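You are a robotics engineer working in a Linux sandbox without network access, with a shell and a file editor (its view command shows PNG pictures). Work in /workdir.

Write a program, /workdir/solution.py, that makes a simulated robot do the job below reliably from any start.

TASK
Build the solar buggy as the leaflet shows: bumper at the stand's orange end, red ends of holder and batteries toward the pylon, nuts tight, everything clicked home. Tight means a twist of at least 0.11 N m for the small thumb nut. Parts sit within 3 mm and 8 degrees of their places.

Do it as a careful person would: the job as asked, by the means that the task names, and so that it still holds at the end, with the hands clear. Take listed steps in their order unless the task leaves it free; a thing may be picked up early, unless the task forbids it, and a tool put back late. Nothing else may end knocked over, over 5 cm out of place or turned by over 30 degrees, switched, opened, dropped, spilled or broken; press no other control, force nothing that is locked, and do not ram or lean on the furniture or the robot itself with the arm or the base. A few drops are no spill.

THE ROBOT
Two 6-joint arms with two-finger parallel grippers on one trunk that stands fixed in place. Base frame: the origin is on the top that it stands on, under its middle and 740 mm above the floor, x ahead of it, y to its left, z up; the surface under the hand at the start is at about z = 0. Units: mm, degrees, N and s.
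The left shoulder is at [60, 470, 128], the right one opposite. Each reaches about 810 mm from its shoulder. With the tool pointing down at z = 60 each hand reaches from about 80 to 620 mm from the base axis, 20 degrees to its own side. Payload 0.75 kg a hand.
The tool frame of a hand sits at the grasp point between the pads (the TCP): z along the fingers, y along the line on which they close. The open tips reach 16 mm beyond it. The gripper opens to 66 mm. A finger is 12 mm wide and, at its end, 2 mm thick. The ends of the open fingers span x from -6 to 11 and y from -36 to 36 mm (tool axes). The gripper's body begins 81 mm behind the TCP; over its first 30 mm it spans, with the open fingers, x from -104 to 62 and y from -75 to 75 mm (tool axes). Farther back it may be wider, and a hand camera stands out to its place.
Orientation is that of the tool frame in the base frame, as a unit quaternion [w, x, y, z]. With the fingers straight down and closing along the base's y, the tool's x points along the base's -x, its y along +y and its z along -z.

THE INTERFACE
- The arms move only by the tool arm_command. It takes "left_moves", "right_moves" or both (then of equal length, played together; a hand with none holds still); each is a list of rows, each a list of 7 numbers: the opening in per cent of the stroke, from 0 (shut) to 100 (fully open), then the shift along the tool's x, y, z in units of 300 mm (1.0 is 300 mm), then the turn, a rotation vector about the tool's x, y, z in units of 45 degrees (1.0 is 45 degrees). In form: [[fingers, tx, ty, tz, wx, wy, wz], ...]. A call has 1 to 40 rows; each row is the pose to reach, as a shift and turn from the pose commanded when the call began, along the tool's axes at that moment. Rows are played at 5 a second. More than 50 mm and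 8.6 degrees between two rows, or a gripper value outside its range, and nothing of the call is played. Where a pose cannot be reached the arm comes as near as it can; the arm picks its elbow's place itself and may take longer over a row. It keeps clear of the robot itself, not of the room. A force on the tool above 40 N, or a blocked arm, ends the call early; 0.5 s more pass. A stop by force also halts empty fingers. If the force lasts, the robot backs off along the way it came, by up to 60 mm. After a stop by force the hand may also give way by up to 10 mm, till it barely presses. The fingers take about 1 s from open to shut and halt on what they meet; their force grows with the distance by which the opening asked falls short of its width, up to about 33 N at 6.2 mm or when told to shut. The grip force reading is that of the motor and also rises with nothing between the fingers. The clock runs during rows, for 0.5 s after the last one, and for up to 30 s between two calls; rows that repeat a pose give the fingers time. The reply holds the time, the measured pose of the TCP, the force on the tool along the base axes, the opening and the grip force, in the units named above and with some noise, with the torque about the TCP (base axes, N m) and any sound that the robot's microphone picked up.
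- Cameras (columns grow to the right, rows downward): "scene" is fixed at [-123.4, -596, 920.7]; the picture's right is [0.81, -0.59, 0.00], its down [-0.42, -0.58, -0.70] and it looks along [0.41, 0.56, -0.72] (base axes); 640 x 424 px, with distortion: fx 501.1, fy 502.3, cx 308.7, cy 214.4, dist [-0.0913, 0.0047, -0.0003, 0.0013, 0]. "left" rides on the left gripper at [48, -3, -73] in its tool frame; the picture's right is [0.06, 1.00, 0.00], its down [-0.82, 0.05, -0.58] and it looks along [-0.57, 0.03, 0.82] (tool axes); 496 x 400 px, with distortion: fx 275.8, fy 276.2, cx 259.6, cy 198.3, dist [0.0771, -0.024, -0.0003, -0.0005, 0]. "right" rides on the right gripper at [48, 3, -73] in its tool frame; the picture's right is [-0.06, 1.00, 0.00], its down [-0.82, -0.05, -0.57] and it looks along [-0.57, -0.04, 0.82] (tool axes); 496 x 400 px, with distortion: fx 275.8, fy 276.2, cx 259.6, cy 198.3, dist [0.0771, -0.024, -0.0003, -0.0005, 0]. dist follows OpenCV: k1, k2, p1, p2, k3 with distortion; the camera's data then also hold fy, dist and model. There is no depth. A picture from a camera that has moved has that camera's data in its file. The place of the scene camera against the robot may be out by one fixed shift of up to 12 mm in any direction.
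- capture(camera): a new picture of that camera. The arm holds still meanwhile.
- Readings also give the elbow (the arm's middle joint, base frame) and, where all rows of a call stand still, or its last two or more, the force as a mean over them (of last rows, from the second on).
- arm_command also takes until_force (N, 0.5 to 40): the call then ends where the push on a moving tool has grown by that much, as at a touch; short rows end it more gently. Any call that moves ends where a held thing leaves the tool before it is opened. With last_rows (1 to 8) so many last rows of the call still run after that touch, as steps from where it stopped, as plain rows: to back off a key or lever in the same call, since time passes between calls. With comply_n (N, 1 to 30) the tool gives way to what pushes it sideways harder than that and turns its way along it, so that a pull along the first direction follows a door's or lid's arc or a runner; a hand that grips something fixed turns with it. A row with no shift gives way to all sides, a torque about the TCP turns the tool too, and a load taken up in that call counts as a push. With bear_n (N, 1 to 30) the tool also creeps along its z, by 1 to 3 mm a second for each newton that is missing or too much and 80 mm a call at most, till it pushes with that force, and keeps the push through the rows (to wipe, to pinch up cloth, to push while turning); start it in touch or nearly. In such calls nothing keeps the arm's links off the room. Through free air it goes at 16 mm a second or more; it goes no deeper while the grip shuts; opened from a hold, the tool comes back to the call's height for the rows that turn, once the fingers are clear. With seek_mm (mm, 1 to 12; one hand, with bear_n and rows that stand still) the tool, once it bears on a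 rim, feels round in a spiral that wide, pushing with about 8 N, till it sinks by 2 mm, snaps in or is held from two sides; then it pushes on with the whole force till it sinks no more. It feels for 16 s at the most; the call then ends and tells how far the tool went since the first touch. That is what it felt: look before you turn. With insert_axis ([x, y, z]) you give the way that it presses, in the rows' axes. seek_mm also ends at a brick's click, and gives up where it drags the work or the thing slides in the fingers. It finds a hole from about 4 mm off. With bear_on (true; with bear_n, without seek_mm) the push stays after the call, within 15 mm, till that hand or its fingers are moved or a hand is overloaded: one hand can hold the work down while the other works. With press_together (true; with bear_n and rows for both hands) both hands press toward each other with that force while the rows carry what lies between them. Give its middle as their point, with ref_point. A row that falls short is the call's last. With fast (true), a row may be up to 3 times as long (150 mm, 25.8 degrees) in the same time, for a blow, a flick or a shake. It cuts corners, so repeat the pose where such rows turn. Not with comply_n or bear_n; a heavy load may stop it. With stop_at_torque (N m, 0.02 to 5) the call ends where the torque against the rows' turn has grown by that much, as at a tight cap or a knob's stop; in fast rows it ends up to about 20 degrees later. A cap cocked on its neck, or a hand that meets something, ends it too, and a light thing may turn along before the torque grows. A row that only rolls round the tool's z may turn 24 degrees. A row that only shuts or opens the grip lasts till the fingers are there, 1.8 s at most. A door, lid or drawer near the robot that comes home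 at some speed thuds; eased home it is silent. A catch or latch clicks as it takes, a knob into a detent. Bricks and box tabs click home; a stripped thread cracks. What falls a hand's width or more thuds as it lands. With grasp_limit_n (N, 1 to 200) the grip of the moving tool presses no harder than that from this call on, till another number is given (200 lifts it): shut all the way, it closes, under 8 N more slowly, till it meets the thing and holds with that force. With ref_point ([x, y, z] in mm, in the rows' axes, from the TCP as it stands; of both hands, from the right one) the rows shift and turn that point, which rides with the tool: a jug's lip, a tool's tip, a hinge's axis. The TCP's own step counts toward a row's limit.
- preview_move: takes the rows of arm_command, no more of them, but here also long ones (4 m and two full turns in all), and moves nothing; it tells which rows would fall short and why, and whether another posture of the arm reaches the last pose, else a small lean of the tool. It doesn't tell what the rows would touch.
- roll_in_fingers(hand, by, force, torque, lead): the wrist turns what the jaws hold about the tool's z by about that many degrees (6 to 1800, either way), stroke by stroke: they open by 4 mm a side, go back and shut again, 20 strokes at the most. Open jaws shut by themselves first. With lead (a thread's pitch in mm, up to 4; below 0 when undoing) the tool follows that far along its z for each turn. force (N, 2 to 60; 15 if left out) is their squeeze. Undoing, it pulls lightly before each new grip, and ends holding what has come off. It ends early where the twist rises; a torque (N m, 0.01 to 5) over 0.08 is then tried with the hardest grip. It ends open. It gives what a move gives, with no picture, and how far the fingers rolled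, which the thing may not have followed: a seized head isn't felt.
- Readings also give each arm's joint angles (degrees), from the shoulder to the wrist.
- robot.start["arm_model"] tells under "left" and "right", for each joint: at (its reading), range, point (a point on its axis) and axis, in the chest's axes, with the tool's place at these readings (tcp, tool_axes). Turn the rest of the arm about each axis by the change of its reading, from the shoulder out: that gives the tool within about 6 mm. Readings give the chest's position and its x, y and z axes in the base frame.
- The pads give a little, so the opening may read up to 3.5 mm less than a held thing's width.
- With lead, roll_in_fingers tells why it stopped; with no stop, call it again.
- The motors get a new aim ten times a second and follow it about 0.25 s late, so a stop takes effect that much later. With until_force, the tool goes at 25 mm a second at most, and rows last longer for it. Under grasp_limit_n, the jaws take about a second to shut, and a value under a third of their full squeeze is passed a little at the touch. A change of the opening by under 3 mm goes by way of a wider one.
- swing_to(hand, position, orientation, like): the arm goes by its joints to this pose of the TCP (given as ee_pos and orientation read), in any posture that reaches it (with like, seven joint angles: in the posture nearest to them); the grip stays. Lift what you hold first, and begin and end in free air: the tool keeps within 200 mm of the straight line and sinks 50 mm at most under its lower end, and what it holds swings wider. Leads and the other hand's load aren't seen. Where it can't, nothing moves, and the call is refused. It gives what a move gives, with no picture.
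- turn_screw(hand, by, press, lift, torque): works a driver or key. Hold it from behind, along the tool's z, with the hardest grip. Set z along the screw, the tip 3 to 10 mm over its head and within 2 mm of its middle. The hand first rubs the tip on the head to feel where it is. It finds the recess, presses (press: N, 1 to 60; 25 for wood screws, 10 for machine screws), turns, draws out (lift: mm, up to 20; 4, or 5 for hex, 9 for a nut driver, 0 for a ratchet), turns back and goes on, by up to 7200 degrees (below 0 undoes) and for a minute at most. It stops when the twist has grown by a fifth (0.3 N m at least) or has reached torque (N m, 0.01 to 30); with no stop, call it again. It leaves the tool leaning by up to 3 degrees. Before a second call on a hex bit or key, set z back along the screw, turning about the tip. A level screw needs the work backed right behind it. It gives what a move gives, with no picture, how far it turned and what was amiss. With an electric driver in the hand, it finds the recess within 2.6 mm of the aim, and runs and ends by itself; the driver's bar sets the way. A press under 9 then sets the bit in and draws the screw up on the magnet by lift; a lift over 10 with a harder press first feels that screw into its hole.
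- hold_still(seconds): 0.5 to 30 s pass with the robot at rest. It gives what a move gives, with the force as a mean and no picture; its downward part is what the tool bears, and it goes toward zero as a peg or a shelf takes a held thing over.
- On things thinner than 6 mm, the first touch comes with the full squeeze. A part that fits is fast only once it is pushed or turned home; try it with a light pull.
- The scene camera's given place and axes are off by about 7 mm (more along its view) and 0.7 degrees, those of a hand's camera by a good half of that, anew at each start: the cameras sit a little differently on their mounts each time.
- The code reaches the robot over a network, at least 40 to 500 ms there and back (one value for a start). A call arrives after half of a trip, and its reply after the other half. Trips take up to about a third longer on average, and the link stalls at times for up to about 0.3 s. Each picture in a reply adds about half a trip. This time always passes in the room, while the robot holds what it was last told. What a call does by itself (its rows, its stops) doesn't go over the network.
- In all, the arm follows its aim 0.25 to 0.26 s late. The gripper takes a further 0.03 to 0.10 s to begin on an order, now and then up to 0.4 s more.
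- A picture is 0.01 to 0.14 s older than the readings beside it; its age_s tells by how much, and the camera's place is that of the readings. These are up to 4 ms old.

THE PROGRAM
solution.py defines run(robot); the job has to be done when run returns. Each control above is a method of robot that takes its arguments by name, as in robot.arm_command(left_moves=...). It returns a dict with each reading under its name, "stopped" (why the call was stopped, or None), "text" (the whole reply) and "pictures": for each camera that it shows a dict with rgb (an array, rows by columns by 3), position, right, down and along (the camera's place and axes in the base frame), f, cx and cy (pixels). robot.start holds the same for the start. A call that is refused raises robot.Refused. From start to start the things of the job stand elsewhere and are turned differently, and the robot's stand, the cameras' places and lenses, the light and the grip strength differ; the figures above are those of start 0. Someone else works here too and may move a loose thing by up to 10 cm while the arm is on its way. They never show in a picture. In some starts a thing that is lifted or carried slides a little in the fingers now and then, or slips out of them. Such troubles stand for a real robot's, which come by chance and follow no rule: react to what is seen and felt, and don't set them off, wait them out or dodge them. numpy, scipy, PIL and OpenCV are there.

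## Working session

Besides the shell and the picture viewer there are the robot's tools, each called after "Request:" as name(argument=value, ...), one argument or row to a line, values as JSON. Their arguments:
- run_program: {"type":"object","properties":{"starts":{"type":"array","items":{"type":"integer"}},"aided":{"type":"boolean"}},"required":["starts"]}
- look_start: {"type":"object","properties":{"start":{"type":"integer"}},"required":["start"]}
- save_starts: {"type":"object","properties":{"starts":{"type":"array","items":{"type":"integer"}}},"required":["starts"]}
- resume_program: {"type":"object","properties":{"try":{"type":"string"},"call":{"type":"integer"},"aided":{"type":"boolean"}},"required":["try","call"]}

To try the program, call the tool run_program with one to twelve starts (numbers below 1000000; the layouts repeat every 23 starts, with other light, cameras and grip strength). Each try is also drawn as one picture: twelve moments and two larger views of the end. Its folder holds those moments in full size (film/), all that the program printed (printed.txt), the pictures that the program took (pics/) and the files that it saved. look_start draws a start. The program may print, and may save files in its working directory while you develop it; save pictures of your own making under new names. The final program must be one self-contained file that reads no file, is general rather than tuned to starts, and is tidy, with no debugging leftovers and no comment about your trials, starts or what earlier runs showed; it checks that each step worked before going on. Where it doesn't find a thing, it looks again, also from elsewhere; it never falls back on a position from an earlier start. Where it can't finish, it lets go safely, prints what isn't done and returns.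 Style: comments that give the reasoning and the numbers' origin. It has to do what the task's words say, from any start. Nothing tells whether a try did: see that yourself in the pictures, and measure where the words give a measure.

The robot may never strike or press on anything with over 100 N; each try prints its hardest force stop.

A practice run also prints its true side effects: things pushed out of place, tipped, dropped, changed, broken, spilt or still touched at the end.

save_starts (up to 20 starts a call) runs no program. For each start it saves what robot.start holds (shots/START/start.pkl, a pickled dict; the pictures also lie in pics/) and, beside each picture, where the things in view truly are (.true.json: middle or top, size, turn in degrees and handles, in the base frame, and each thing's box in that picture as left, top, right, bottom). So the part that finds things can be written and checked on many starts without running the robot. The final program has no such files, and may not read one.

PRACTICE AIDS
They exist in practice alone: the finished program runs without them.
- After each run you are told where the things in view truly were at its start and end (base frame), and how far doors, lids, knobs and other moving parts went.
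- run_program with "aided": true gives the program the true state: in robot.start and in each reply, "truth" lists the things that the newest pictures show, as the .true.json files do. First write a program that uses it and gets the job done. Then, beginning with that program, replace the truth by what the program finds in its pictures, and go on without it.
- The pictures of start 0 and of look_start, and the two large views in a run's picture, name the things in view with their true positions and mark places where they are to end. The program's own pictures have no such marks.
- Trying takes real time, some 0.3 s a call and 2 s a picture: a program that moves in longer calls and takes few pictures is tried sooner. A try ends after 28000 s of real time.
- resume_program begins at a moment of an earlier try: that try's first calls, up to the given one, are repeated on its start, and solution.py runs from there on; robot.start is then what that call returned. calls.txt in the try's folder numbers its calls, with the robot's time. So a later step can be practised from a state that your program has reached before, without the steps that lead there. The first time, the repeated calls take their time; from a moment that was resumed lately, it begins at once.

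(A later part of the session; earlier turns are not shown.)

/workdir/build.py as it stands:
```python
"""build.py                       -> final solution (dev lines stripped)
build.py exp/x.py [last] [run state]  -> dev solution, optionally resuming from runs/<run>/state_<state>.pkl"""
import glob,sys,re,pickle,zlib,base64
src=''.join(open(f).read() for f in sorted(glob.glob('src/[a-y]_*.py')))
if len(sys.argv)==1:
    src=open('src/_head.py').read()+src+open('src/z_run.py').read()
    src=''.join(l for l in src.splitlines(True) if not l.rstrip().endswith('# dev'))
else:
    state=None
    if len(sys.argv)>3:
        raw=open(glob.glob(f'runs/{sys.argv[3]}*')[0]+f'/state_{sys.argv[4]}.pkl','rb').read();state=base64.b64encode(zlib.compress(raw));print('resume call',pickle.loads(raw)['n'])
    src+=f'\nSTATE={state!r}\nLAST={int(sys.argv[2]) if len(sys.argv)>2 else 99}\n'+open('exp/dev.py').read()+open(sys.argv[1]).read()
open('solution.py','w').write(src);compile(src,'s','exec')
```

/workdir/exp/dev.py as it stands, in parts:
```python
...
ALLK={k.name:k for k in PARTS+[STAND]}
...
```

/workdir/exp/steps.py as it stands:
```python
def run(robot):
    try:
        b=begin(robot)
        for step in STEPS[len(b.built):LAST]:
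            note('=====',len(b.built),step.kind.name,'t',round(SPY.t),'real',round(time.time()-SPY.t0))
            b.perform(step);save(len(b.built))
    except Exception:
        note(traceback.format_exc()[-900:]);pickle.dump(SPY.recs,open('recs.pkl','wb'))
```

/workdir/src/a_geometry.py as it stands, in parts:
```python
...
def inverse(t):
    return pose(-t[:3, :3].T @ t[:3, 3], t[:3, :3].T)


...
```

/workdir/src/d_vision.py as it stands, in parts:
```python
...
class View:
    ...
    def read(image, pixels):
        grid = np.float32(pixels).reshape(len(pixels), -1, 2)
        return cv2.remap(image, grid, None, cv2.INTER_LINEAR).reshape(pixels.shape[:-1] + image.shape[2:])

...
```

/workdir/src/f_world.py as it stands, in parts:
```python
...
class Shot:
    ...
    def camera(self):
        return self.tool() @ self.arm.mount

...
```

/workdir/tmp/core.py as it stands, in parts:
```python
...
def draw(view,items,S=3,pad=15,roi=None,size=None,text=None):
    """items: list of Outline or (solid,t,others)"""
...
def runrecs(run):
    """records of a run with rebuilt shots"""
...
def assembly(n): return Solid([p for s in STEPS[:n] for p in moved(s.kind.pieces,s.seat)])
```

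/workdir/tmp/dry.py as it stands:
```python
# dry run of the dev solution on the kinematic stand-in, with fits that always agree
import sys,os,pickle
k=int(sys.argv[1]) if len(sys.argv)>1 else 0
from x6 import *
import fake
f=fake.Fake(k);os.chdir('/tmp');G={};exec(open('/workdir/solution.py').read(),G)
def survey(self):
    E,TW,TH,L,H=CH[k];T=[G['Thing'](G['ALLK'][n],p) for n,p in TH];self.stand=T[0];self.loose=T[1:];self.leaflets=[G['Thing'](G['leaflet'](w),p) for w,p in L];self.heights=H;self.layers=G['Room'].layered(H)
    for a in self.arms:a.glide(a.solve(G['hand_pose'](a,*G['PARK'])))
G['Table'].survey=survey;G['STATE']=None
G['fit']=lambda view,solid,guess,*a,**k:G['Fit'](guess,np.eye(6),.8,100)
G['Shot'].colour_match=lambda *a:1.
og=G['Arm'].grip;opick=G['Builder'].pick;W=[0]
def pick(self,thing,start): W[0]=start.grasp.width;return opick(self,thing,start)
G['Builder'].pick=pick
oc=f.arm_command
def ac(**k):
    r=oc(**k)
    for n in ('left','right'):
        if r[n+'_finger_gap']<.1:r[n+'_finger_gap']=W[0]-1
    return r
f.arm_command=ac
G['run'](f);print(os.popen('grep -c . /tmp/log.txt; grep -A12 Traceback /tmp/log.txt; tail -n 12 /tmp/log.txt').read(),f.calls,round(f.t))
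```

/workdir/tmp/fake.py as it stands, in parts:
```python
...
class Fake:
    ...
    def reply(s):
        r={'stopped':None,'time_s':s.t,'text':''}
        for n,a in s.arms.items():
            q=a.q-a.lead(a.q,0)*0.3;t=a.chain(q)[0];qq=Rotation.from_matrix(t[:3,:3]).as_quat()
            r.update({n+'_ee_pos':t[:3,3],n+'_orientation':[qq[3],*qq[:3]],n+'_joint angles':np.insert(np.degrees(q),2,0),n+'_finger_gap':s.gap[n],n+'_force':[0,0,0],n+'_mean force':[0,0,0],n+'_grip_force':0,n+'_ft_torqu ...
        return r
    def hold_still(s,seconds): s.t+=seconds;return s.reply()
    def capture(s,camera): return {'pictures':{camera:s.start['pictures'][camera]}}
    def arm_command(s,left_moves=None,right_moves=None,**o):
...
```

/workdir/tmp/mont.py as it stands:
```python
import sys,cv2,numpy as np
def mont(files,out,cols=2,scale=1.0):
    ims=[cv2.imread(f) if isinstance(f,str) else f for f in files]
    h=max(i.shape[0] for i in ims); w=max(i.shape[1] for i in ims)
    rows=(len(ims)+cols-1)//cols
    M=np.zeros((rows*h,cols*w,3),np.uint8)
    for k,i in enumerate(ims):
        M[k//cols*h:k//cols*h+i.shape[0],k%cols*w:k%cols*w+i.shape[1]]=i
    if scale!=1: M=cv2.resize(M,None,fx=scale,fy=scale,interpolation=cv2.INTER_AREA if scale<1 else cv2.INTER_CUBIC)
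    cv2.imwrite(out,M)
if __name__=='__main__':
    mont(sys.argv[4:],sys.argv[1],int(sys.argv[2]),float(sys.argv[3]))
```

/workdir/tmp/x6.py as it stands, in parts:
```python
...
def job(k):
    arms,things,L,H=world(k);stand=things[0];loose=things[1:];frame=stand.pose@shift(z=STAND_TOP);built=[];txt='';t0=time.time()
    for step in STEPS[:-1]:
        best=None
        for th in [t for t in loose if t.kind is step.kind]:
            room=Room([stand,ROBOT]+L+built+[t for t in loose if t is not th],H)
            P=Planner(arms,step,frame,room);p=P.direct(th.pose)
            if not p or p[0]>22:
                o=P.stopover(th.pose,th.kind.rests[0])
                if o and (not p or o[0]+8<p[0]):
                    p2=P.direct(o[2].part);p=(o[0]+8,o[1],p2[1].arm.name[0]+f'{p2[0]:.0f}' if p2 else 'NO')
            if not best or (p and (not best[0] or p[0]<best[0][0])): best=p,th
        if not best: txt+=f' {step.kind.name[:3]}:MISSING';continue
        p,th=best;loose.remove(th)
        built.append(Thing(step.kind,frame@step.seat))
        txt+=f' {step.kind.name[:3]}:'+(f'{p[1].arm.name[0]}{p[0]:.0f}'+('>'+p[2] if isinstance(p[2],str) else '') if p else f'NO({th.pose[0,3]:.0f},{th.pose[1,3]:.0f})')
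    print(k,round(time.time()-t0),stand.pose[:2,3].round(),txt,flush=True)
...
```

```bash
cd /workdir; export OMP_NUM_THREADS=1 OPENBLAS_NUM_THREADS=1
python3 - <<'E'
s=open('tmp/fake.py').read()
s=s.replace("    def capture(","    def roll_in_fingers(s,**k): r=s.reply();r['stopped']='tight';return r\n    def capture(")
open('tmp/fake.py','w').write(s)
E
sed -i 's/STEPS\[:-1\]/STEPS/' tmp/x6.py
python3 build.py exp/steps.py 19; cd tmp; time python3 dry.py 0 2>&1 | tail -30 | cut -c1-220
(python3 x3.py > x3.log 2>&1; python3 x6.py > x6.log 2>&1) &
```

```text
470
572 travel 3 0.00
576 in hand 0.80 0.80 100 [0. 0. 0.] [0. 0. 0.]
576 base 0.80 100 [0. 0. 0.] [0. 0. 0.]
579 in hand 0.80 0.80 100 [0. 0. 0.] [0. 0. 0.]
579 base 0.80 100 [0. 0. 0.] [0. 0. 0.]
579 off [ 0.04 10.01 -0.01] [0. 0. 0.]
580 in [-0.07  0.45  0.01] [0 0 0] 20 
581 pressed [-0.07  0.45  0.01] [0 0 0] 20 
582 pressed [-0.07  0.45  0.01] [0 0 0] 20 
583 relaxed [-0.07  0.45  0.01] [0 0 0]
584 opened [0. 0. 0.] 33.00
586 seated 0.80 0.80 [0. 0. 0.] [0. 0. 0.]
 441 1145
real	0m51.354s
user	0m51.076s
sys	0m0.136s
```

Request:
run_program(
  starts=[0],
)

```text
start 0: the program ran to its end; ended at 1139 s after 423 calls; force stops 0; side effects: buggy switch is still touched; picture: runs/017_start0/film.png
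truly, at the start (base frame, mm): buggy chassis middle [131.0, -4.0, 28.0], turned -107.0 degrees; wheel axle middle [457.0, -68.0, 22.0], turned 79.0 degrees; wheel axle middle [236.0, 334.0, 22.0], turned 5.0 degrees; panel spacer middle [381.0, -124.0, 18.0], turned -143.0 degrees; panel spacer middle [363.0, -348.0, 18.0], turned 139.0 degrees; roof panel middle [475.0, -174.0, 14.0], turned -101.0 degrees; buggy motor middle [310.0, -315.0, 8.0], turned -155.0 degrees; axle keeper middle [239.0, 150.0, 5.0], turned -107.0 degrees; axle keeper middle [463.0, 408.0, 5.0], turned -172.0 degrees; bumper middle [392.0, 253.0, 7.0], turned -142.0 degrees; twin cell holder middle [485.0, 143.0, 9.0], turned 113.0 degrees; solar battery middle [470.0, 45.0, 7.0], turned -18.0 degrees; solar battery middle [351.0, 157.0, 7.0], turned -68.0 degrees; switch block middle [529.0, -280.0, 9.0], turned -120.0 degrees; small thumb nut middle [261.0, -95.0, 7.0], turned -117.0 degrees; small thumb nut middle [371.0, -201.0, 7.0], turned -34.0 degrees
truly, at the end (base frame, mm): buggy chassis middle [335.0, -11.0, 48.0], turned -90.0 degrees; wheel axle middle [335.0, -96.0, 31.0], turned 90.0 degrees; wheel axle middle [335.0, 85.0, 31.0], turned -90.0 degrees; panel spacer middle [381.0, -125.0, 18.0], turned -143.0 degrees; panel spacer middle [363.0, -348.0, 18.0], turned 139.0 degrees; roof panel middle [475.0, -174.0, 14.0], turned -101.0 degrees; buggy motor middle [310.0, -315.0, 8.0], turned -155.0 degrees; axle keeper middle [336.0, -97.0, 43.0], turned 90.0 degrees; axle keeper middle [335.0, 85.0, 43.0], turned 90.0 degrees; bumper middle [336.0, -119.0, 31.0], turned -91.0 degrees; twin cell holder middle [485.0, 143.0, 9.0], turned 113.0 degrees; solar battery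 middle [351.0, 157.0, 7.0], turned -68.0 degrees; switch block middle [338.0, -78.0, 68.0], turned 88.0 degrees; small thumb nut middle [261.0, -95.0, 7.0], turned -117.0 degrees; saddle clip middle [267.0, -20.0, 10.0], turned 6.0 degrees; pusher propeller middle [479.0, -412.0, 7.0], turned -174.0 degrees
stopped in row 9 (right hand): the held thing left the tool; the commanded pose is now the measured one; trying again
the switch won't go into its place; trying again
the switch won't go into its place; trying again
```

```bash
cd /workdir/runs/017_start0; cut -c1-200 log.txt | head -230; cat ../../tmp/x3.log | cut -c1-260
```

```text
50 chart [('chassis', 129, -6), ('axle', 455, -71), ('axle', 235, 333), ('panel', 474, -176), ('propeller', 477, -415), ('keeper', 238, 149), ('keeper', 464, 408), ('holder', 485, 141), ('battery', 46
50 ===== 0 chassis t 101 real 87
50 plan chassis right True 3.15 [128.89  -5.8 ] 66 66 [0. 0.] [-6.2  0.  19. ]
50 travel 1 0.00
52 hover 0.79 0.75 1024 [ 0.35 -0.23  0.36]
54 hover 0.77 0.72 1384 [0.03 0.29 0.55]
58 at grasp [-0.48  0.96 -0.32]
59 shut 57.50 58 [-0.16  1.2   0.56]
61 in hand 0.72 0.72 1336 [ 0.13 -0.03  0.18] [ 0.13 -0.21 -0.05]
61 travel 1 0.00
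62    !  stopped in row 9 (right hand): the held thing left the tool; the commanded pose is now the measured one
62 TROUBLE stopped in row 9 (right hand): the held thing left the tool; the commanded pose is now the measured one [319.51  -1.9   66.21]
63 travel 1 0.00
65 travel 1 0.00
67 travel 1 0.00
69 travel 1 0.00
71 search chassis [(np.float64(0.54), [196.0, 8.0, 27.0], 0)]
71 plan chassis right True 3.20 [195.86   8.19] 66 66 [0. 0.] [-6.2  0.  19. ]
71 travel 3 0.00
75 hover 0.78 0.75 1003 [ 4.78 -4.24  0.48]
77 hover 0.75 0.72 1387 [0.01 0.09 0.47]
80 at grasp [ 0.27  1.6  -0.31]
81 shut 57.50 58 [-0.37  1.17  0.17]
83 in hand 0.70 0.70 1339 [-0.24 -0.02 -0.03] [ 0.18 -0.21 -0.14]
83 travel 3 0.00
88 in hand 0.73 0.73 1341 [-0.01  0.    0.01] [ 0.01 -0.01  0.  ]
88 base 0.76 76 [ 0.63 -0.85  1.07] [0.03 0.2  0.05]
93 in [-0.02  0.53  1.45] [1.8 3.1 3.4] 57.50 
94 down [-0.18  0.47  0.65] [ 0.7 -0.6  2.9] 57.50 
95 relaxed [-0.15  0.46  0.23] [ 0.2 -1.6  3.2]
96 opened [-0.16  1.02  2.33] 66.00
98 seated 0.76 0.76 [ 0.    0.   -0.02] [ 0.02  0.02 -0.01]
98 ===== 1 axle t 237 real 154
98 plan axle right True 2.82 [455.38 -70.55] 24 20 [0. 0.] [ 0.   3.6 34.6]
98 travel 3 0.00
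102 hover 0.77 0.63 186 [-0.71  0.26 -0.43]
104 hover 0.69 0.59 289 [ 0.44 -0.36  0.58]
106 at grasp [ 0.14 -0.78 -2.98]
107 shut 10.50 12 [ 0.05 -0.76 -0.18]
109 in hand 0.66 0.66 204 [-0.06 -0.22  0.07] [0.04 0.29 0.37]
109 travel 3 0.00
113 in hand 0.59 0.59 204 [-0.01  0.01  0.02] [ 0.03 -0.01  0.07]
113 base 0.76 726 [ 0.14 -0.35  0.5 ] [ 0.05 -0.05  0.04]
118 in hand 0.53 0.53 206 [-0.02  0.1  -0.03] [0.02 0.   0.02]
118 base 0.72 523 [ 0.   -0.47  0.76] [-0.06  0.01  0.04]
118 off [ 0.   -0.1  16.21] [-0.03  0.27 -0.12]
119 in [0.05 0.96 7.17] [1.2 1.1 2.6] 10.50 
120 down [-0.3   0.59  0.  ] [-0.1  0.1  6.7] 10.50 
121 relaxed [-0.37  0.5  -0.1 ] [ 0.1 -1.3  6.8]
122 opened [-0.6  -0.26  1.1 ] 19.60
124 seated 0.69 0.57 [ 0.25 -0.11 -0.33] [-0.33  0.12 -0.06]
124 ===== 2 axle t 296 real 187
124 plan axle left True 4.83 [235.18 333.1 ] 24 17.60 [0. 0.] [ 0.  -3.6 34.6]
124 travel 1 0.00
125 travel 1 0.00
127 hover 0.76 0.64 160 [ 1.32 -1.39 -0.02]
129 hover 0.72 0.59 212 [ 0.21 -0.02 -0.03]
134 at grasp [-0.29  0.    0.52]
135 shut 10.50 12 [-0.06 -0.2   1.11]
137 in hand 0.56 0.56 155 [ 0.37  0.01 -0.18] [ 0.05 -0.48 -0.47]
137 travel 3 0.00
141 in hand 0.48 0.48 155 [ 0.09 -0.18 -0.37] [0.03 0.47 0.06]
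141 base 0.70 547 [-0.47  1.06 -0.64] [-0.26  0.55  0.02]
144 in hand 0.54 0.54 153 [ 0.02 -0.08 -0.07] [-0.09  0.05  0.27]
144 base 0.61 421 [-0.07  1.17  0.26] [-0.74  0.42  0.25]
144 off [ 0.25  0.72 15.42] [-0.01  0.48  0.39]
148 in hand 0.55 0.55 154 [-0.04  0.    0.09] [-0.09 -0.2   0.  ]
148 base 0.60 417 [-0.08  1.22  0.06] [-0.73  0.56  0.23]
148 off [-0.02  0.38 15.28] [-0.18  0.03 -0.09]
149 in [-0.52 -0.57  6.2 ] [ 1.6 -1.9  2.5] 10.50 
150 down [-0.62 -0.41 -0.93] [ 2.3 -1.8  2.3] 10.50 
151 relaxed [-0.6  -0.59 -1.54] [ 1.3 -0.2  6.4]
152 opened [ 0.41  0.56 -0.1 ] 17.50
154 seated 0.61 0.65 [-0.18 -0.59 -0.94] [-0.38  0.08  0.07]
154 ===== 3 keeper t 371 real 225
154 plan keeper left False 10.80 [237.99 148.62] 36 36 [0. 0.] [ 0.  -3.6 17. ]
154 travel 3 0.00
158 hover 0.81 0.79 74 [ 1.35 -0.56 -0.42]
160 hover 0.86 0.83 99 [-0.56  0.16  0.09]
164 at grasp [ 1.17 -1.05 -0.08]
165 shut 22.80 24 [ 1.38 -0.85  0.39]
167 in hand 0.79 0.79 110 [0.05 0.   0.25] [ 0.4   0.03 -0.14]
167 travel 1 0.00
169 in hand 0.78 0.78 73 [0.03 0.03 0.15] [-0.1  -0.28 -0.08]
171 put down [-0.52 -0.69 -1.13]
172 opened [0.   0.23 1.11] 35.90
173 plan keeper right True 0.95 [150.05  -0.92] 36 36 [0. 0.] [ 0.  -3.6 17. ]
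173 travel 1 0.00
174 travel 1 0.00
176 hover 0.90 0.87 74 [-0.09  0.05  0.07]
178 hover 0.90 0.87 102 [-0.25  0.51  0.83]
180 at grasp [ 0.56  0.25 -1.13]
181 shut 22.80 24 [ 0.84 -0.07 -0.33]
183 in hand 0.83 0.83 75 [-0.21  0.01  0.36] [-0.18 -0.18 -0.13]
183 travel 3 0.00
187 in hand 0.89 0.89 75 [ 0.09 -0.03 -0.09] [-0.2   0.05 -0.1 ]
187 base 0.70 568 [ 0.07 -1.02  0.37] [ 0.13 -0.27 -0.44]
194 in hand 0.79 0.79 75 [ 0.01  0.05 -0.36] [0.01 0.   0.21]
194 base 0.68 651 [ 0.1  -0.88  0.42] [ 0.17  0.12 -0.46]
194 off [ 0.61  0.34 10.16] [-0.14  0.12  0.19]
196 in hand 0.80 0.80 76 [ 0.06  0.01 -0.14] [-0.05  0.06  0.05]
196 base 0.68 637 [ 0.28 -0.99  0.46] [ 0.22  0.16 -0.42]
196 off [-0.22  0.35  9.59] [-0.28  0.07  0.12]
197 in [-0.87  2.71  6.44] [-0.1  1.  18.1] 22.80 
198    ! snap stopped in row 8 (right hand): it sank and bears again, or is held from two sides; the commanded pose is now the measured one
198 seek stopped in row 8 (right hand): it sank and bears again, or is held from two sides; the commanded pose is now the measured one ['heard: snap', 'stopped in row 8 (right hand): it sank and bears
198 sought [0.15 0.25 0.52] [1.8 2.3 4.8] 23.00 snap
199 relaxed [0.14 0.07 0.5 ] [2.  2.1 2.8]
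200 opened [ 0.   -0.02 -0.09] 35.90
202 seated 0.70 0.71 [-0.32 -0.93 -1.14] [-3.64  1.16  0.45]
202 ===== 4 keeper t 495 real 294
202 plan keeper left True 5.43 [463.7  407.65] 27.80 36 [10. 10.] [ 0.    1.11 19.41]
202 travel 1 0.00
203 travel 1 0.00
205 hover 0.93 0.90 80 [-0.67 -0.49  0.75]
207 hover 0.91 0.89 109 [ 0.64 -0.01  0.98]
210 at grasp [-0.28 -0.13 -0.22]
211 shut 22.80 24 [-1.02 -0.28 -0.08]
213 in hand 0.86 0.86 81 [-0.18 -0.03  0.04] [-0.3  -0.49 -0.12]
213 travel 3 0.00
217 in hand 0.84 0.84 82 [ 0.09  0.05 -0.02] [ 0.31  0.14 -0.01]
217 base 0.70 486 [-0.25  1.2  -0.5 ] [ 0.36 -0.09  0.11]
220 in hand 0.81 0.81 81 [-0.07  0.   -0.2 ] [-0.06 -0.23  0.01]
220 base 0.62 440 [-0.46  1.21  0.21] [ 0.2  -0.3   0.22]
220 off [-0.15 -0.21  8.45] [-0.12 -0.59  0.21]
221    ! snap 
221 in [ 0.15 -0.04  0.69] [ 0.5 -0.8  3.1] 22.80 snap
222 relaxed [ 0.16 -0.05  0.36] [-0.4 -0.4  7.9]
223 opened [ 0.11  0.07 -0.25] 35.90
225 seated 0.68 0.80 [-0.06 -0.03  0.47] [ 0.46 -0.09  0.17]
225 ===== 5 bumper t 552 real 325
225 plan bumper left False 25.53 [391.33 251.32] 26 26 [0. 0.] [ 0.  -3.6 18. ]
225 travel 1 0.00
227 hover 0.93 0.90 65 [ 0.66 -0.2   0.34]
229 hover 0.92 0.90 91 [-0.48  0.41  0.55]
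234 at grasp [ 0.01 -0.18  0.01]
235 shut 12.80 14 [ 0.35 -0.41  1.01]
237 in hand 0.79 0.79 77 [-0.37 -0.01  0.62] [-0.14 -0.7   0.03]
237 travel 3 0.00
241 in hand 0.82 0.82 78 [-0.08 -0.01 -0.04] [ 0.03  0.53 -0.1 ]
243 put down [-0.02 -0.77  0.53]
244 opened [-0.01 -0.42  0.13] 25.80
245 plan bumper right True 14.60 [150.46  59.34] 66.00 59.80 [20. 20.] [-10.17   0.    20.92]
245 travel 1 0.00
246 travel 1 0.00
248 hover 0.97 0.93 61 [-0.05  0.21  0.47]
250 hover 0.94 0.91 84 [0.11 0.01 0.4 ]
253 at grasp [0.58 0.11 1.07]
254 shut 55.30 56 [1.04 0.21 1.14]
256 in hand 0.84 0.84 64 [ 0.7  -0.01  0.15] [-0.08  1.    0.07]
256 travel 3 0.00
260 in hand 0.78 0.78 95 [-0.03  0.04 -0.08] [-0.13 -0.99 -0.08]
260 base 0.62 376 [ 0.79 -0.86 -0.17] [ 0.05 -0.06 -0.19]
263 in hand 0.80 0.87 64 [ 0.53  0.01 -0.43] [0.16 4.99 0.1 ]
263 base 0.60 423 [ 0.55 -0.89  0.03] [ 0.19  0.   -0.22]
263 off [ 0.23 -0.61 12.56] [0.16 4.72 0.18]
266 in hand 0.79 0.79 98 [-0.8  -0.07  0.65] [-0.03 -4.39 -0.1 ]
266 base 0.58 404 [ 0.38 -0.91  0.59] [-0.05  0.31 -0.17]
266 off [ 0.07  0.08 11.98] [-0.26 -4.8  -0.13]
272 in hand 0.82 0.82 96 [ 0.07  0.04 -0.06] [-0.37 -0.13 -0.24]
272 base 0.59 469 [ 0.52 -0.73  0.2 ] [ 0.26  0.11 -0.23]
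272 off [ 0.37  0.47 12.11] [-0.11  0.02 -0.15]
273 in [0.96 3.07 9.87] [ 2.3 -1.7 13.9] 55.30 
274    ! snap stopped in row 8 (right hand): it sank and bears again, or is held from two sides; the commanded pose is now the measured one
274 seek stopped in row 8 (right hand): it sank and bears again, or is held from two sides; the commanded pose is now the measured one ['heard: snap', 'stopped in row 8 (right hand): it sank and bears
274 sought [-0.84 -0.14 -0.03] [-0.6 -2.8  2.7] 55.30 snap
275 relaxed [-0.8  -0.1   0.11] [-0.6 -0.8  0.1]
276 opened [0. 0. 0.] 59.30
278 seated 0.56 0.91 [-0.3   0.28  1.5 ] [ 2.31  0.56 -0.5 ]
278 ===== 6 switch t 685 real 407
278 plan switch right True 4.31 [ 527.87 -282.81] 34 34 [10. 10.] [-5.28  0.   19.22]
278 travel 1 0.00
280 hover 0.75 0.51 45 [-1.62 -0.3  -0.55]
282 hover 0.72 0.52 76 [0.59 0.9  0.  ]
286 at grasp [-0.53  0.1   0.94]
287 shut 20.70 22 [-0.42  0.1   1.24]
289 in hand 0.88 0.88 54 [-0.26 -0.02 -0.28] [ 0.13 -0.32 -0.06]
289 travel 3 0.00
293 in hand 0.68 0.68 55 [0.51 0.01 0.57] [-0.15  0.14  0.38]
293 base 0.63 1233 [-1.05 -0.26  0.52] [-0.07  0.22  0.37]
297 in hand 0.57 0.70 56 [ 2.79 -0.17 -0.75] [ 1.13 13.96  0.54]
297 base 0.63 973 [-1.15  0.06  0.69] [-0.11  0.28  0.26]
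297 off [-0.56 -0.08  7.86] [ 1.22 13.98  0.5 ]
303 in hand 0.65 0.65 54 [-1.94 -0.37  1.45] [ 1.24 -2.63 -0.03]
303 base 0.66 1099 [-1.3  -0.2   0.68] [-0.04  0.27  0.34]
303 off [0.25 1.15 6.46] [ 0.99 -2.58  0.07]
306 in hand 0.65 0.65 55 [ 0.76  0.32 -0.32] [-1.34  0.34 -0.43]
306 base 0.66 1105 [-1.29 -0.07  0.65] [-0.14  0.26  0.3 ]
306 off [-0.25 -0.4   9.82] [-1.27  0.42 -0.5 ]
307 in [1.32 1.07 4.94] [ 1.8 -0.6 17. ] 20.70 
308 seek None ['chest position: [0.1, 0.2, 128.0]', 'chest axes: [[1.0, 0.0, 0.0001], [0.0, 1.0, 0.0], [-0.0001, 0.0, 1.0]]']
308 sought [-0.67 -5.37  3.42] [ 9.3 14.9  8. ] 20.70 
311 in hand 0.55 0.64 56 [ 1.37  0.44 -1.89] [-1.83  1.57 -1.06]
311 base 0.66 1209 [-0.43 -0.76  0.39] [0.03 0.27 0.53]
314 in hand 0.60 0.67 44 [-0.72 -0.79  1.33] [2.87 2.37 1.6 ]
314 base 0.63 1062 [-1.13 -0.63  0.66] [-0.06  0.28  0.64]
314 off [-0.11  0.73  6.04] [2.91 2.62 1.85]
319 in hand 0.69 0.69 54 [-1.18 -0.48 -0.37] [ 2.5  -8.07  0.45]
319 base 0.66 1081 [-1.02 -0.57  0.46] [-0.03  0.25  0.48]
319 off [ 0.3  -0.47  8.9 ] [ 2.42 -8.26  0.16]
326 in hand 0.70 0.70 59 [-0.03  0.02  0.17] [ 0.06 -0.88 -0.05]
326 base 0.63 1056 [-1.08 -0.72  0.35] [-0.12  0.3   0.46]
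326 off [ 1.08 -0.91  7.35] [ 0.22 -0.82  0.01]
327 in [2.18 1.   7.27] [-2.1 -4.2  7.7] 20.70 
328    !  stopped in row 8 (right hand): it sank and bears again, or is held from two sides; the commanded pose is now the measured one
328 seek stopped in row 8 (right hand): it sank and bears again, or is held from two sides; the commanded pose is now the measured one ['chest axes: [[1.0, 0.0, 0.0001], [0.0, 1.0, 0.0], [-0.0001, 0.0
328 sought [ 1.96 -1.83  3.7 ] [0.2 2.  6.8] 20.70 
331 in hand 0.60 0.60 60 [ 0.21  0.1  -0.13] [-0.34  0.14  0.29]
331 base 0.65 1169 [-0.16 -0.47 -0.01] [0.02 0.21 0.48]
335 in hand 0.59 0.76 55 [0.71 0.19 0.31] [-1.17  5.15  0.07]
335 base 0.62 1041 [-0.56 -0.5   0.47] [-0.06  0.35  0.52]
335 off [-0.29  0.02  7.83] [-1.01  5.44 -0.03]
341 in hand 0.63 0.63 55 [ 0.67  0.01 -0.41] [ 0.13  1.56 -0.19]
341 base 0.65 1061 [-0.43 -0.63  0.66] [-0.03  0.29  0.51]
341 off [-0.29 -0.22 10.37] [ 0.18  1.64 -0.34]
342 in [1.75 2.22 6.78] [ 3.   1.6 15.6] 20.70 
343 seek None ['chest position: [0.1, 0.2, 128.0]', 'chest axes: [[1.0, 0.0, 0.0001], [0.0, 1.0, 0.0], [-0.0001, 0.0, 1.0]]']
343 sought [1.94 0.98 6.41] [-2.3 -6.2  7.9] 20.70 
345 TROUBLE the switch won't go into its place [329.16 -66.05  61.24]
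346 travel 3 0.00
350 in hand 0.56 0.85 55 [-2.62  0.06 -0.14] [ -0.23 -13.79  -0.2 ]
352 put down [ 0.7   0.36 -2.04]
353 opened [0.   0.28 2.49] 33.80
354 plan switch right True 2.66 [170.03 -60.38] 34 34 [0. 0.] [-3.6  0.  20. ]
354 travel 1 0.00
356 hover 0.87 0.66 62 [-0.41  0.37  0.11]
358 hover 0.84 0.63 89 [-0.24  0.06 -0.14]
363 at grasp [-1.23  1.84  0.  ]
364 shut 20.70 22 [-1.45  2.13  1.1 ]
366 in hand 0.88 0.88 54 [-0.01 -0.03  0.05] [ 0.14 -0.72 -0.44]
1 23  axl 66,64| pan 69| pro 81| kee 76,64|27 hol 69| bat 71,52| bum 83|28 spa 82,80| nut 84,81| cli 84|27 swi 66| pyl 61| mot 60|24 L [(554, -6, 0, 429), (551, 606, 0, 309)] 
3 22  axl 64,60| pan 64| pro 83| kee 80,73|21 hol 64| bat 69,68| bum 82|22 spa 81,70| nut 83,81|30 cli 78| swi 70| pyl 65| mot 59| L [(546, -64, -2, 424), (554, 578, 0, 366)] 
4 23  axl 65,64| pan 62|56 pro 76| kee 83,74|24 hol 56| bat 80,67| bum 78|21 spa 78,76| nut 82,80|22 cli 83| swi 61| pyl 57| mot 59| L [(548, -67, 0, 426), (555, 581, 0, 360)] 
7 27  axl 64,62|57 pan 72| pro 82| kee 70,61|24 hol 70| bat 82,77|36 bum 80|25 spa 81,78| nut 84,83| cli 79| swi 65| pyl 58| mot 60| L [(548, 82, 2, 426), (545, 633, 1, 255)] 
8 29  axl 67,57| pan 57| pro 81| kee 67,65|25 hol 63|20 bat 72,69| bum 82|22 spa 81,77| nut 82,79|26 cli 78| swi 55|27 pyl 59| mot 58| L [(504, -111, 0, 429), (504, 553, 0, 412)] 
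10 25  axl 63,59| pan 62| pro 80| kee 74,73|67 hol 61| bat 74,66| bum 76|37 spa 83,79|32 nut 85,83|38 cli 80| swi 61| pyl 65| mot 58|24 L [(491, 633, 0, 255), (499, 49, 1, 427)] 
12 23  axl 68,64| pan 63| pro 81| kee 81,80|22 hol 68|14 bat 76,71| bum 84|29 spa 82,79| nut 85,84|18 cli 80| swi 70| pyl 68|18 mot 62| L [(546, 606, 1, 309), (553, 4, 0, 423)] 
14 23  axl 67,62| pan 66| pro 83| kee 80,70|34 hol 62| bat 73,70| bum 82|34 spa 85,80| nut 84,82|37 cli 88| swi 64| pyl 65| mot 62| L [(498, 43, 0, 435), (502, 628, 0, 267)] 
16 25  axl 60,59| pan 63|59 pro 81| kee 77,72|21 hol 61| bat 74,72| bum 82|19 spa 80,78| nut 77,69|33 cli 77| swi 64|26 pyl 58| mot 56|24 L [(498, -60, 0, 429), (504, 581, 0, 360)] 
18 25  axl 61,61| pan 66|42 pro 79| kee 76,74|21 hol 64| bat 75,60|49 bum 76| spa 80,80| nut 83,76|29 cli 76| swi 68| pyl 59| mot 59| L [(555, -68, -1, 424), (561, 577, 0, 369)] BAD holder:12/1 battery:15/2 battery:13/1
0 22  axl 63,57| pan 63| pro 83| kee 80,77|20 hol 60|16 bat 72,72|41 bum 77|21 spa 79,79| nut 84,83|26 cli 78| swi 67| pyl 54| mot 61|27 L [(540, -43, 2, 427), (548, 604, 0, 315)] 
2 22  axl 61,53| pan 63| pro 82| kee 74,74|27 hol 71| bat 77,74| bum 87|28 spa 82,80| nut 85,81| cli 77| swi 70|13 pyl 54| mot 61|22 L [(497, 606, 0, 309), (503, -28, 0, 426)] 
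5 22  axl 67,65| pan 66| pro 84| kee 81,78|42 hol 72| bat 77,74| bum 81|32 spa 84,82| nut 88,81| cli 74| swi 64| pyl 62| mot 60| L [(549, 629, 0, 264), (557, 21, 1, 423)] 
6 39  axl 64,62|17 pan 58| pro 79| kee 81,77|14 hol 63|14 bat 70,65|40 bum 83|19 spa 76,72| nut 79,74|25 cli 81| swi 55| pyl 61| mot 63| L [(494, -87, -3, 427), (491, 557, 0, 408)] 
9 22  axl 64,62|30 pan 60| pro 82| kee 83,80|24 hol 59| bat 77,60| bum 73|23 spa 81,78| nut 84,82|27 cli 78| swi 69| pyl 65| mot 64| L [(551, -10, 0, 426), (552, 605, 0, 312)] 
11 22  axl 69,68| pan 65| pro 80| kee 88,69|21 hol 68| bat 79,71|51 bum 83|30 spa 82,80| nut 83,80|21 cli 74| swi 64| pyl 53| mot 56| L [(548, 1, -2, 427), (552, 605, 0, 312)] 
13 26  axl 68,63| pan 62| pro 83| kee 83,72| hol 68| bat 80,69|22 bum 84|27 spa 81,80| nut 83,79|35 cli 82| swi 69|26 pyl 68| mot 61| L [(498, -51, -2, 426), (503, 580, 0, 363)] 
15 23  axl 67,64| pan 56| pro 81| kee 84,73|30 hol 68| bat 76,63| bum 87|26 spa 81,80| nut 83,80|27 cli 77| swi 67| pyl 60| mot 60| L [(538, 582, 2, 357), (556, -28, 0, 426)] 
17 25  axl 66,62| pan 63|55 pro 84| kee 80,70|18 hol 71| bat 73,71| bum 85|28 spa 82,79| nut 88,83|20 cli 75| swi 65| pyl 67| mot 62| L [(538, -86, -2, 426), (550, 578, 0, 366)] 
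19 25  axl 65,63| pan 65| pro 84| kee 79,75|27 hol 72| bat 80,60| bum 76|29 spa 83,77| nut 86,66| cli 82| swi 68|13 pyl 60| mot 62| L [(558, 52, 0, 425), (556, 630, 0, 261)] BAD spacer:12/0 panel:12/1 motor:13/1 switch:13/1
```

View /workdir/runs/017_start0/film.png

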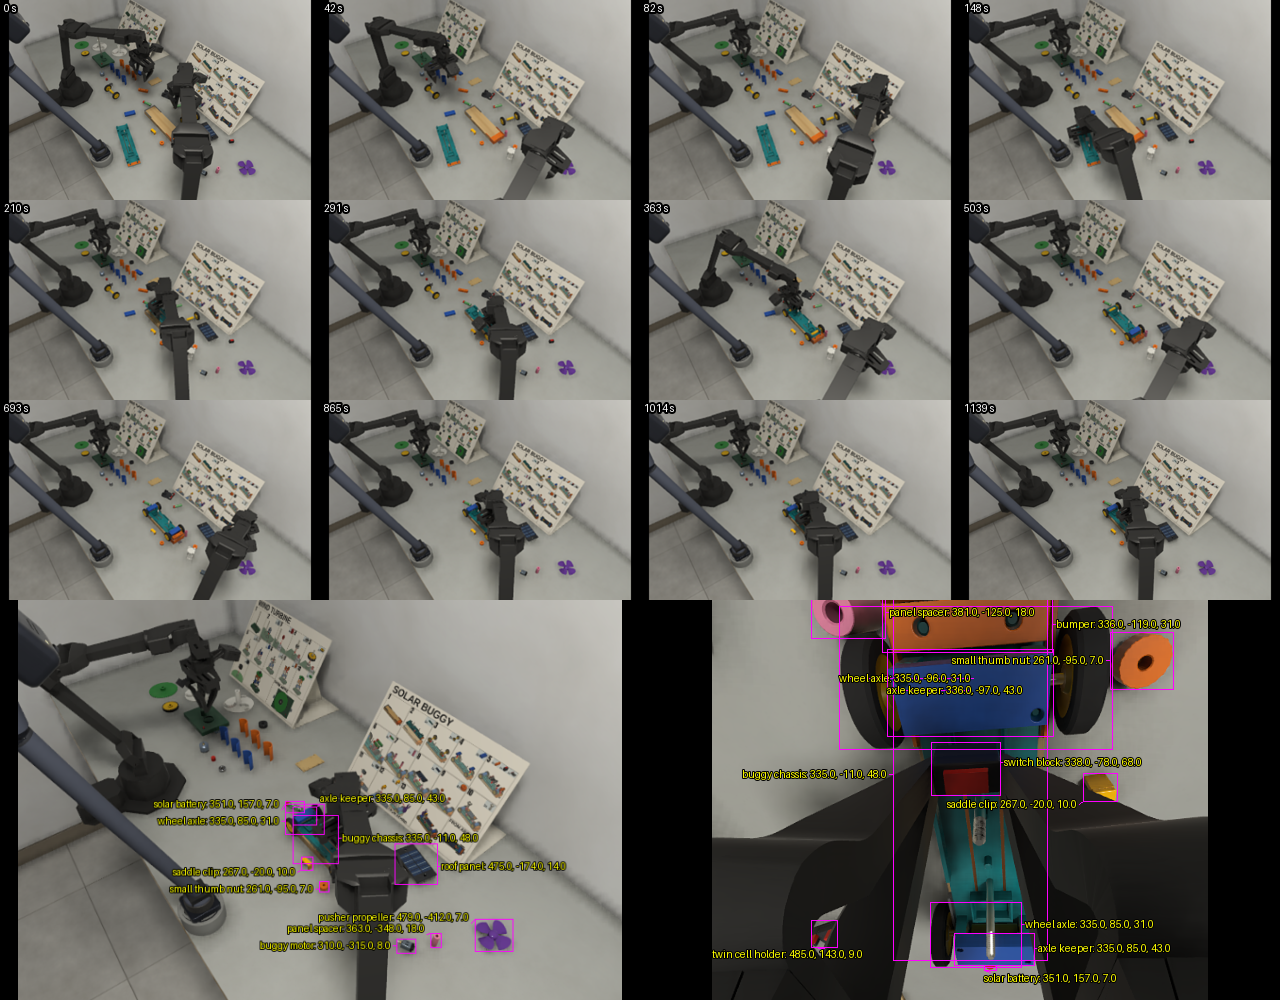

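```bash
cd /workdir/runs/017_start0; cut -c1-160 log.txt | sed -n '231,300p' | grep -v travel; cd ../../tmp; cat > z1.py <<'E'
from core import *
# z1.py run n1 n2 ... : in-hand fit and base fit overlays
b,R=runrecs(sys.argv[1]);ims=[]
for n in map(int,sys.argv[2:]):
    rs=[r for r in R if r['n']==n];s=rs[0]['shot'];kind=ALLK[rs[0]['kind']];items=[]
    held=[r['held'] for r in rs if 'held' in r];fr=[r['frame'] for r in rs if 'frame' in r]
    hs=[(kind.solid,inverse(s.arm.mount)@held[0])] if held else []
    if held: items.append(hs[0])
    if fr: items.append((assembly(rs[0]['built']),inverse(s.camera())@fr[0],hs))
    for r in rs:
        if 'thing' in r: items.append((kind.solid,inverse(s.camera())@r['thing']))
    ims.append(draw(s.view,items,pad=int(os.environ.get('PAD',35)),size=int(os.environ.get('SZ',420)),text=str(n)))
mont(ims,'m.png',int(os.environ.get('NC',3)))
E
python3 z1.py 017 289 293 297 303 306 311 260 263 266
```

```text
369 in hand 0.72 0.72 54 [ 0.01  0.   -0.1 ] [-0.02 -0.13  0.12]
369 base 0.64 1227 [-1.12 -0.04  0.2 ] [0.14 0.22 0.44]
376 in hand 0.68 0.79 55 [ 0.95  0.71 -0.84] [-3.23  2.34 -1.2 ]
376 base 0.63 1098 [-1.26  0.07  1.05] [0.05 0.34 0.38]
376 off [ 0.15 -0.74 10.26] [-3.2   2.39 -1.  ]
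379 in hand 0.72 0.72 55 [ 0.62  0.02 -0.43] [-0.02  1.39 -0.11]
379 base 0.59 1030 [-1.27 -0.09  0.72] [-0.06  0.26  0.48]
379 off [ 0.07 -0.14  9.9 ] [ 0.33  1.27 -0.16]
380 in [-0.94 -0.34  5.35] [-2.2 -3.7 18.5] 20.90 
381 seek None ['chest position: [0.1, 0.2, 128.0]', 'chest axes: [[1.0, 0.0, 0.0001], [0.0, 1.0, 0.0], [-0.0001, 0.0, 1.0]]']
381 sought [-3.6  -0.9   6.37] [14.2  6.8 10.5] 20.70 
384 in hand 0.59 0.69 54 [-1.4  -0.53  0.81] [ 1.89 -3.67  0.83]
384 base 0.62 1131 [-1.4  -0.55  0.51] [0.04 0.3  0.43]
390 in hand 0.53 0.74 55 [ 1.5   0.64 -0.63] [-2.76  5.84 -1.41]
390 base 0.59 1025 [-0.55 -0.95  0.74] [0.03 0.33 0.51]
390 off [-0.33  0.58  8.47] [-2.88  6.01 -1.25]
393 in hand 0.72 0.72 54 [-0.75 -0.31  0.1 ] [ 1.11 -2.78  0.54]
393 base 0.58 999 [-0.69 -0.77  0.84] [-0.13  0.11  0.64]
393 off [-0.65 -0.19  9.47] [ 1.22 -2.77  0.76]
400 in hand 0.71 0.71 43 [ 0.12  0.14 -0.14] [-0.51 -0.17  0.07]
400 base 0.60 1059 [-0.7  -0.56  0.88] [0.06 0.19 0.58]
400 off [-0.7  -0.99  7.85] [-1.08  0.3   0.08]
401 in [0.59 0.07 4.43] [-0.5 -2.8 17.2] 20.70 
402 seek None ['chest position: [0.1, 0.2, 128.0]', 'chest axes: [[1.0, 0.0, 0.0001], [0.0, 1.0, 0.0], [-0.0001, 0.0, 1.0]]']
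402 sought [-3.13  0.72  5.7 ] [11.6 -2.2 11.4] 20.70 
405 in hand 0.63 0.63 53 [-0.46 -0.1   0.04] [ 0.2  -1.63  0.5 ]
405 base 0.34 1115 [-1.46 -0.69  3.41] [0.84 0.55 0.92]
410 in hand 0.57 0.77 53 [ 1.79  0.45 -1.63] [-1.73  3.42 -0.84]
410 base 0.59 1051 [-1.33 -0.79  0.73] [-0.14  0.24  0.53]
410 off [-0.55 -1.51 12.46] [-1.1   3.   -1.09]
416 in hand 0.69 0.79 53 [-1.9  -0.76  1.05] [ 2.76 -4.95  0.96]
416 base 0.57 972 [-1.37 -0.94  0.91] [-0.27  0.22  0.6 ]
416 off [0.5  0.31 7.78] [ 3.07 -4.83  0.91]
418 in hand 0.68 0.76 54 [ 0.86  0.47 -0.14] [-1.92  3.66 -0.68]
418 base 0.58 1034 [-1.4  -0.72  0.69] [-0.11  0.26  0.55]
418 off [-0.61 -0.12  8.86] [-1.96  3.69 -0.83]
419 in [ 0.39 -0.95  5.59] [2.5 0.4 5.3] 20.70 
420 seek None ['chest position: [0.1, 0.2, 128.0]', 'chest axes: [[1.0, 0.0, 0.0001], [0.0, 1.0, 0.0], [-0.0001, 0.0, 1.0]]']
420 sought [ 0.54 -2.47  5.25] [-6.3 -3.9 11.1] 20.70 
422 TROUBLE the switch won't go into its place [335.89 -72.46  56.4 ]
423 Traceback (most recent call last):
  File "solution.py", line 1997, in perform
    return self.seat(step, end)
           ~~~~~~~~~^^^^^^^^^^^
  File "solution.py", line 1957, in seat
    raise Trouble("the %s won't go into its place" % step.kind.name)
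<run_path>.Trouble: the switch won't go into its place

During handling of the above exception, another exception occurred:

Traceback (most recent call last):
  File "solution.py", line 2063, in run
    b.perform(step);save(len(b.built))
    ~~~~~~~~~^^^^^^
  File "solution.py", line 2002, in perform
    self.recover(step)
    ~~~~~~~~~~~~^^^^^^
  File "solution.py", line 1985, in recover
    self.put_down(self.planner(step).stopover(None, load.rest, held)[2], load.rest)
                  ~~~~~~~~~~~~~~~~~~~~~~~~~~~~~~~~~~~~~~~~~~~~~~~~~~^^^
TypeError: 'NoneType' object is not subscriptable
```

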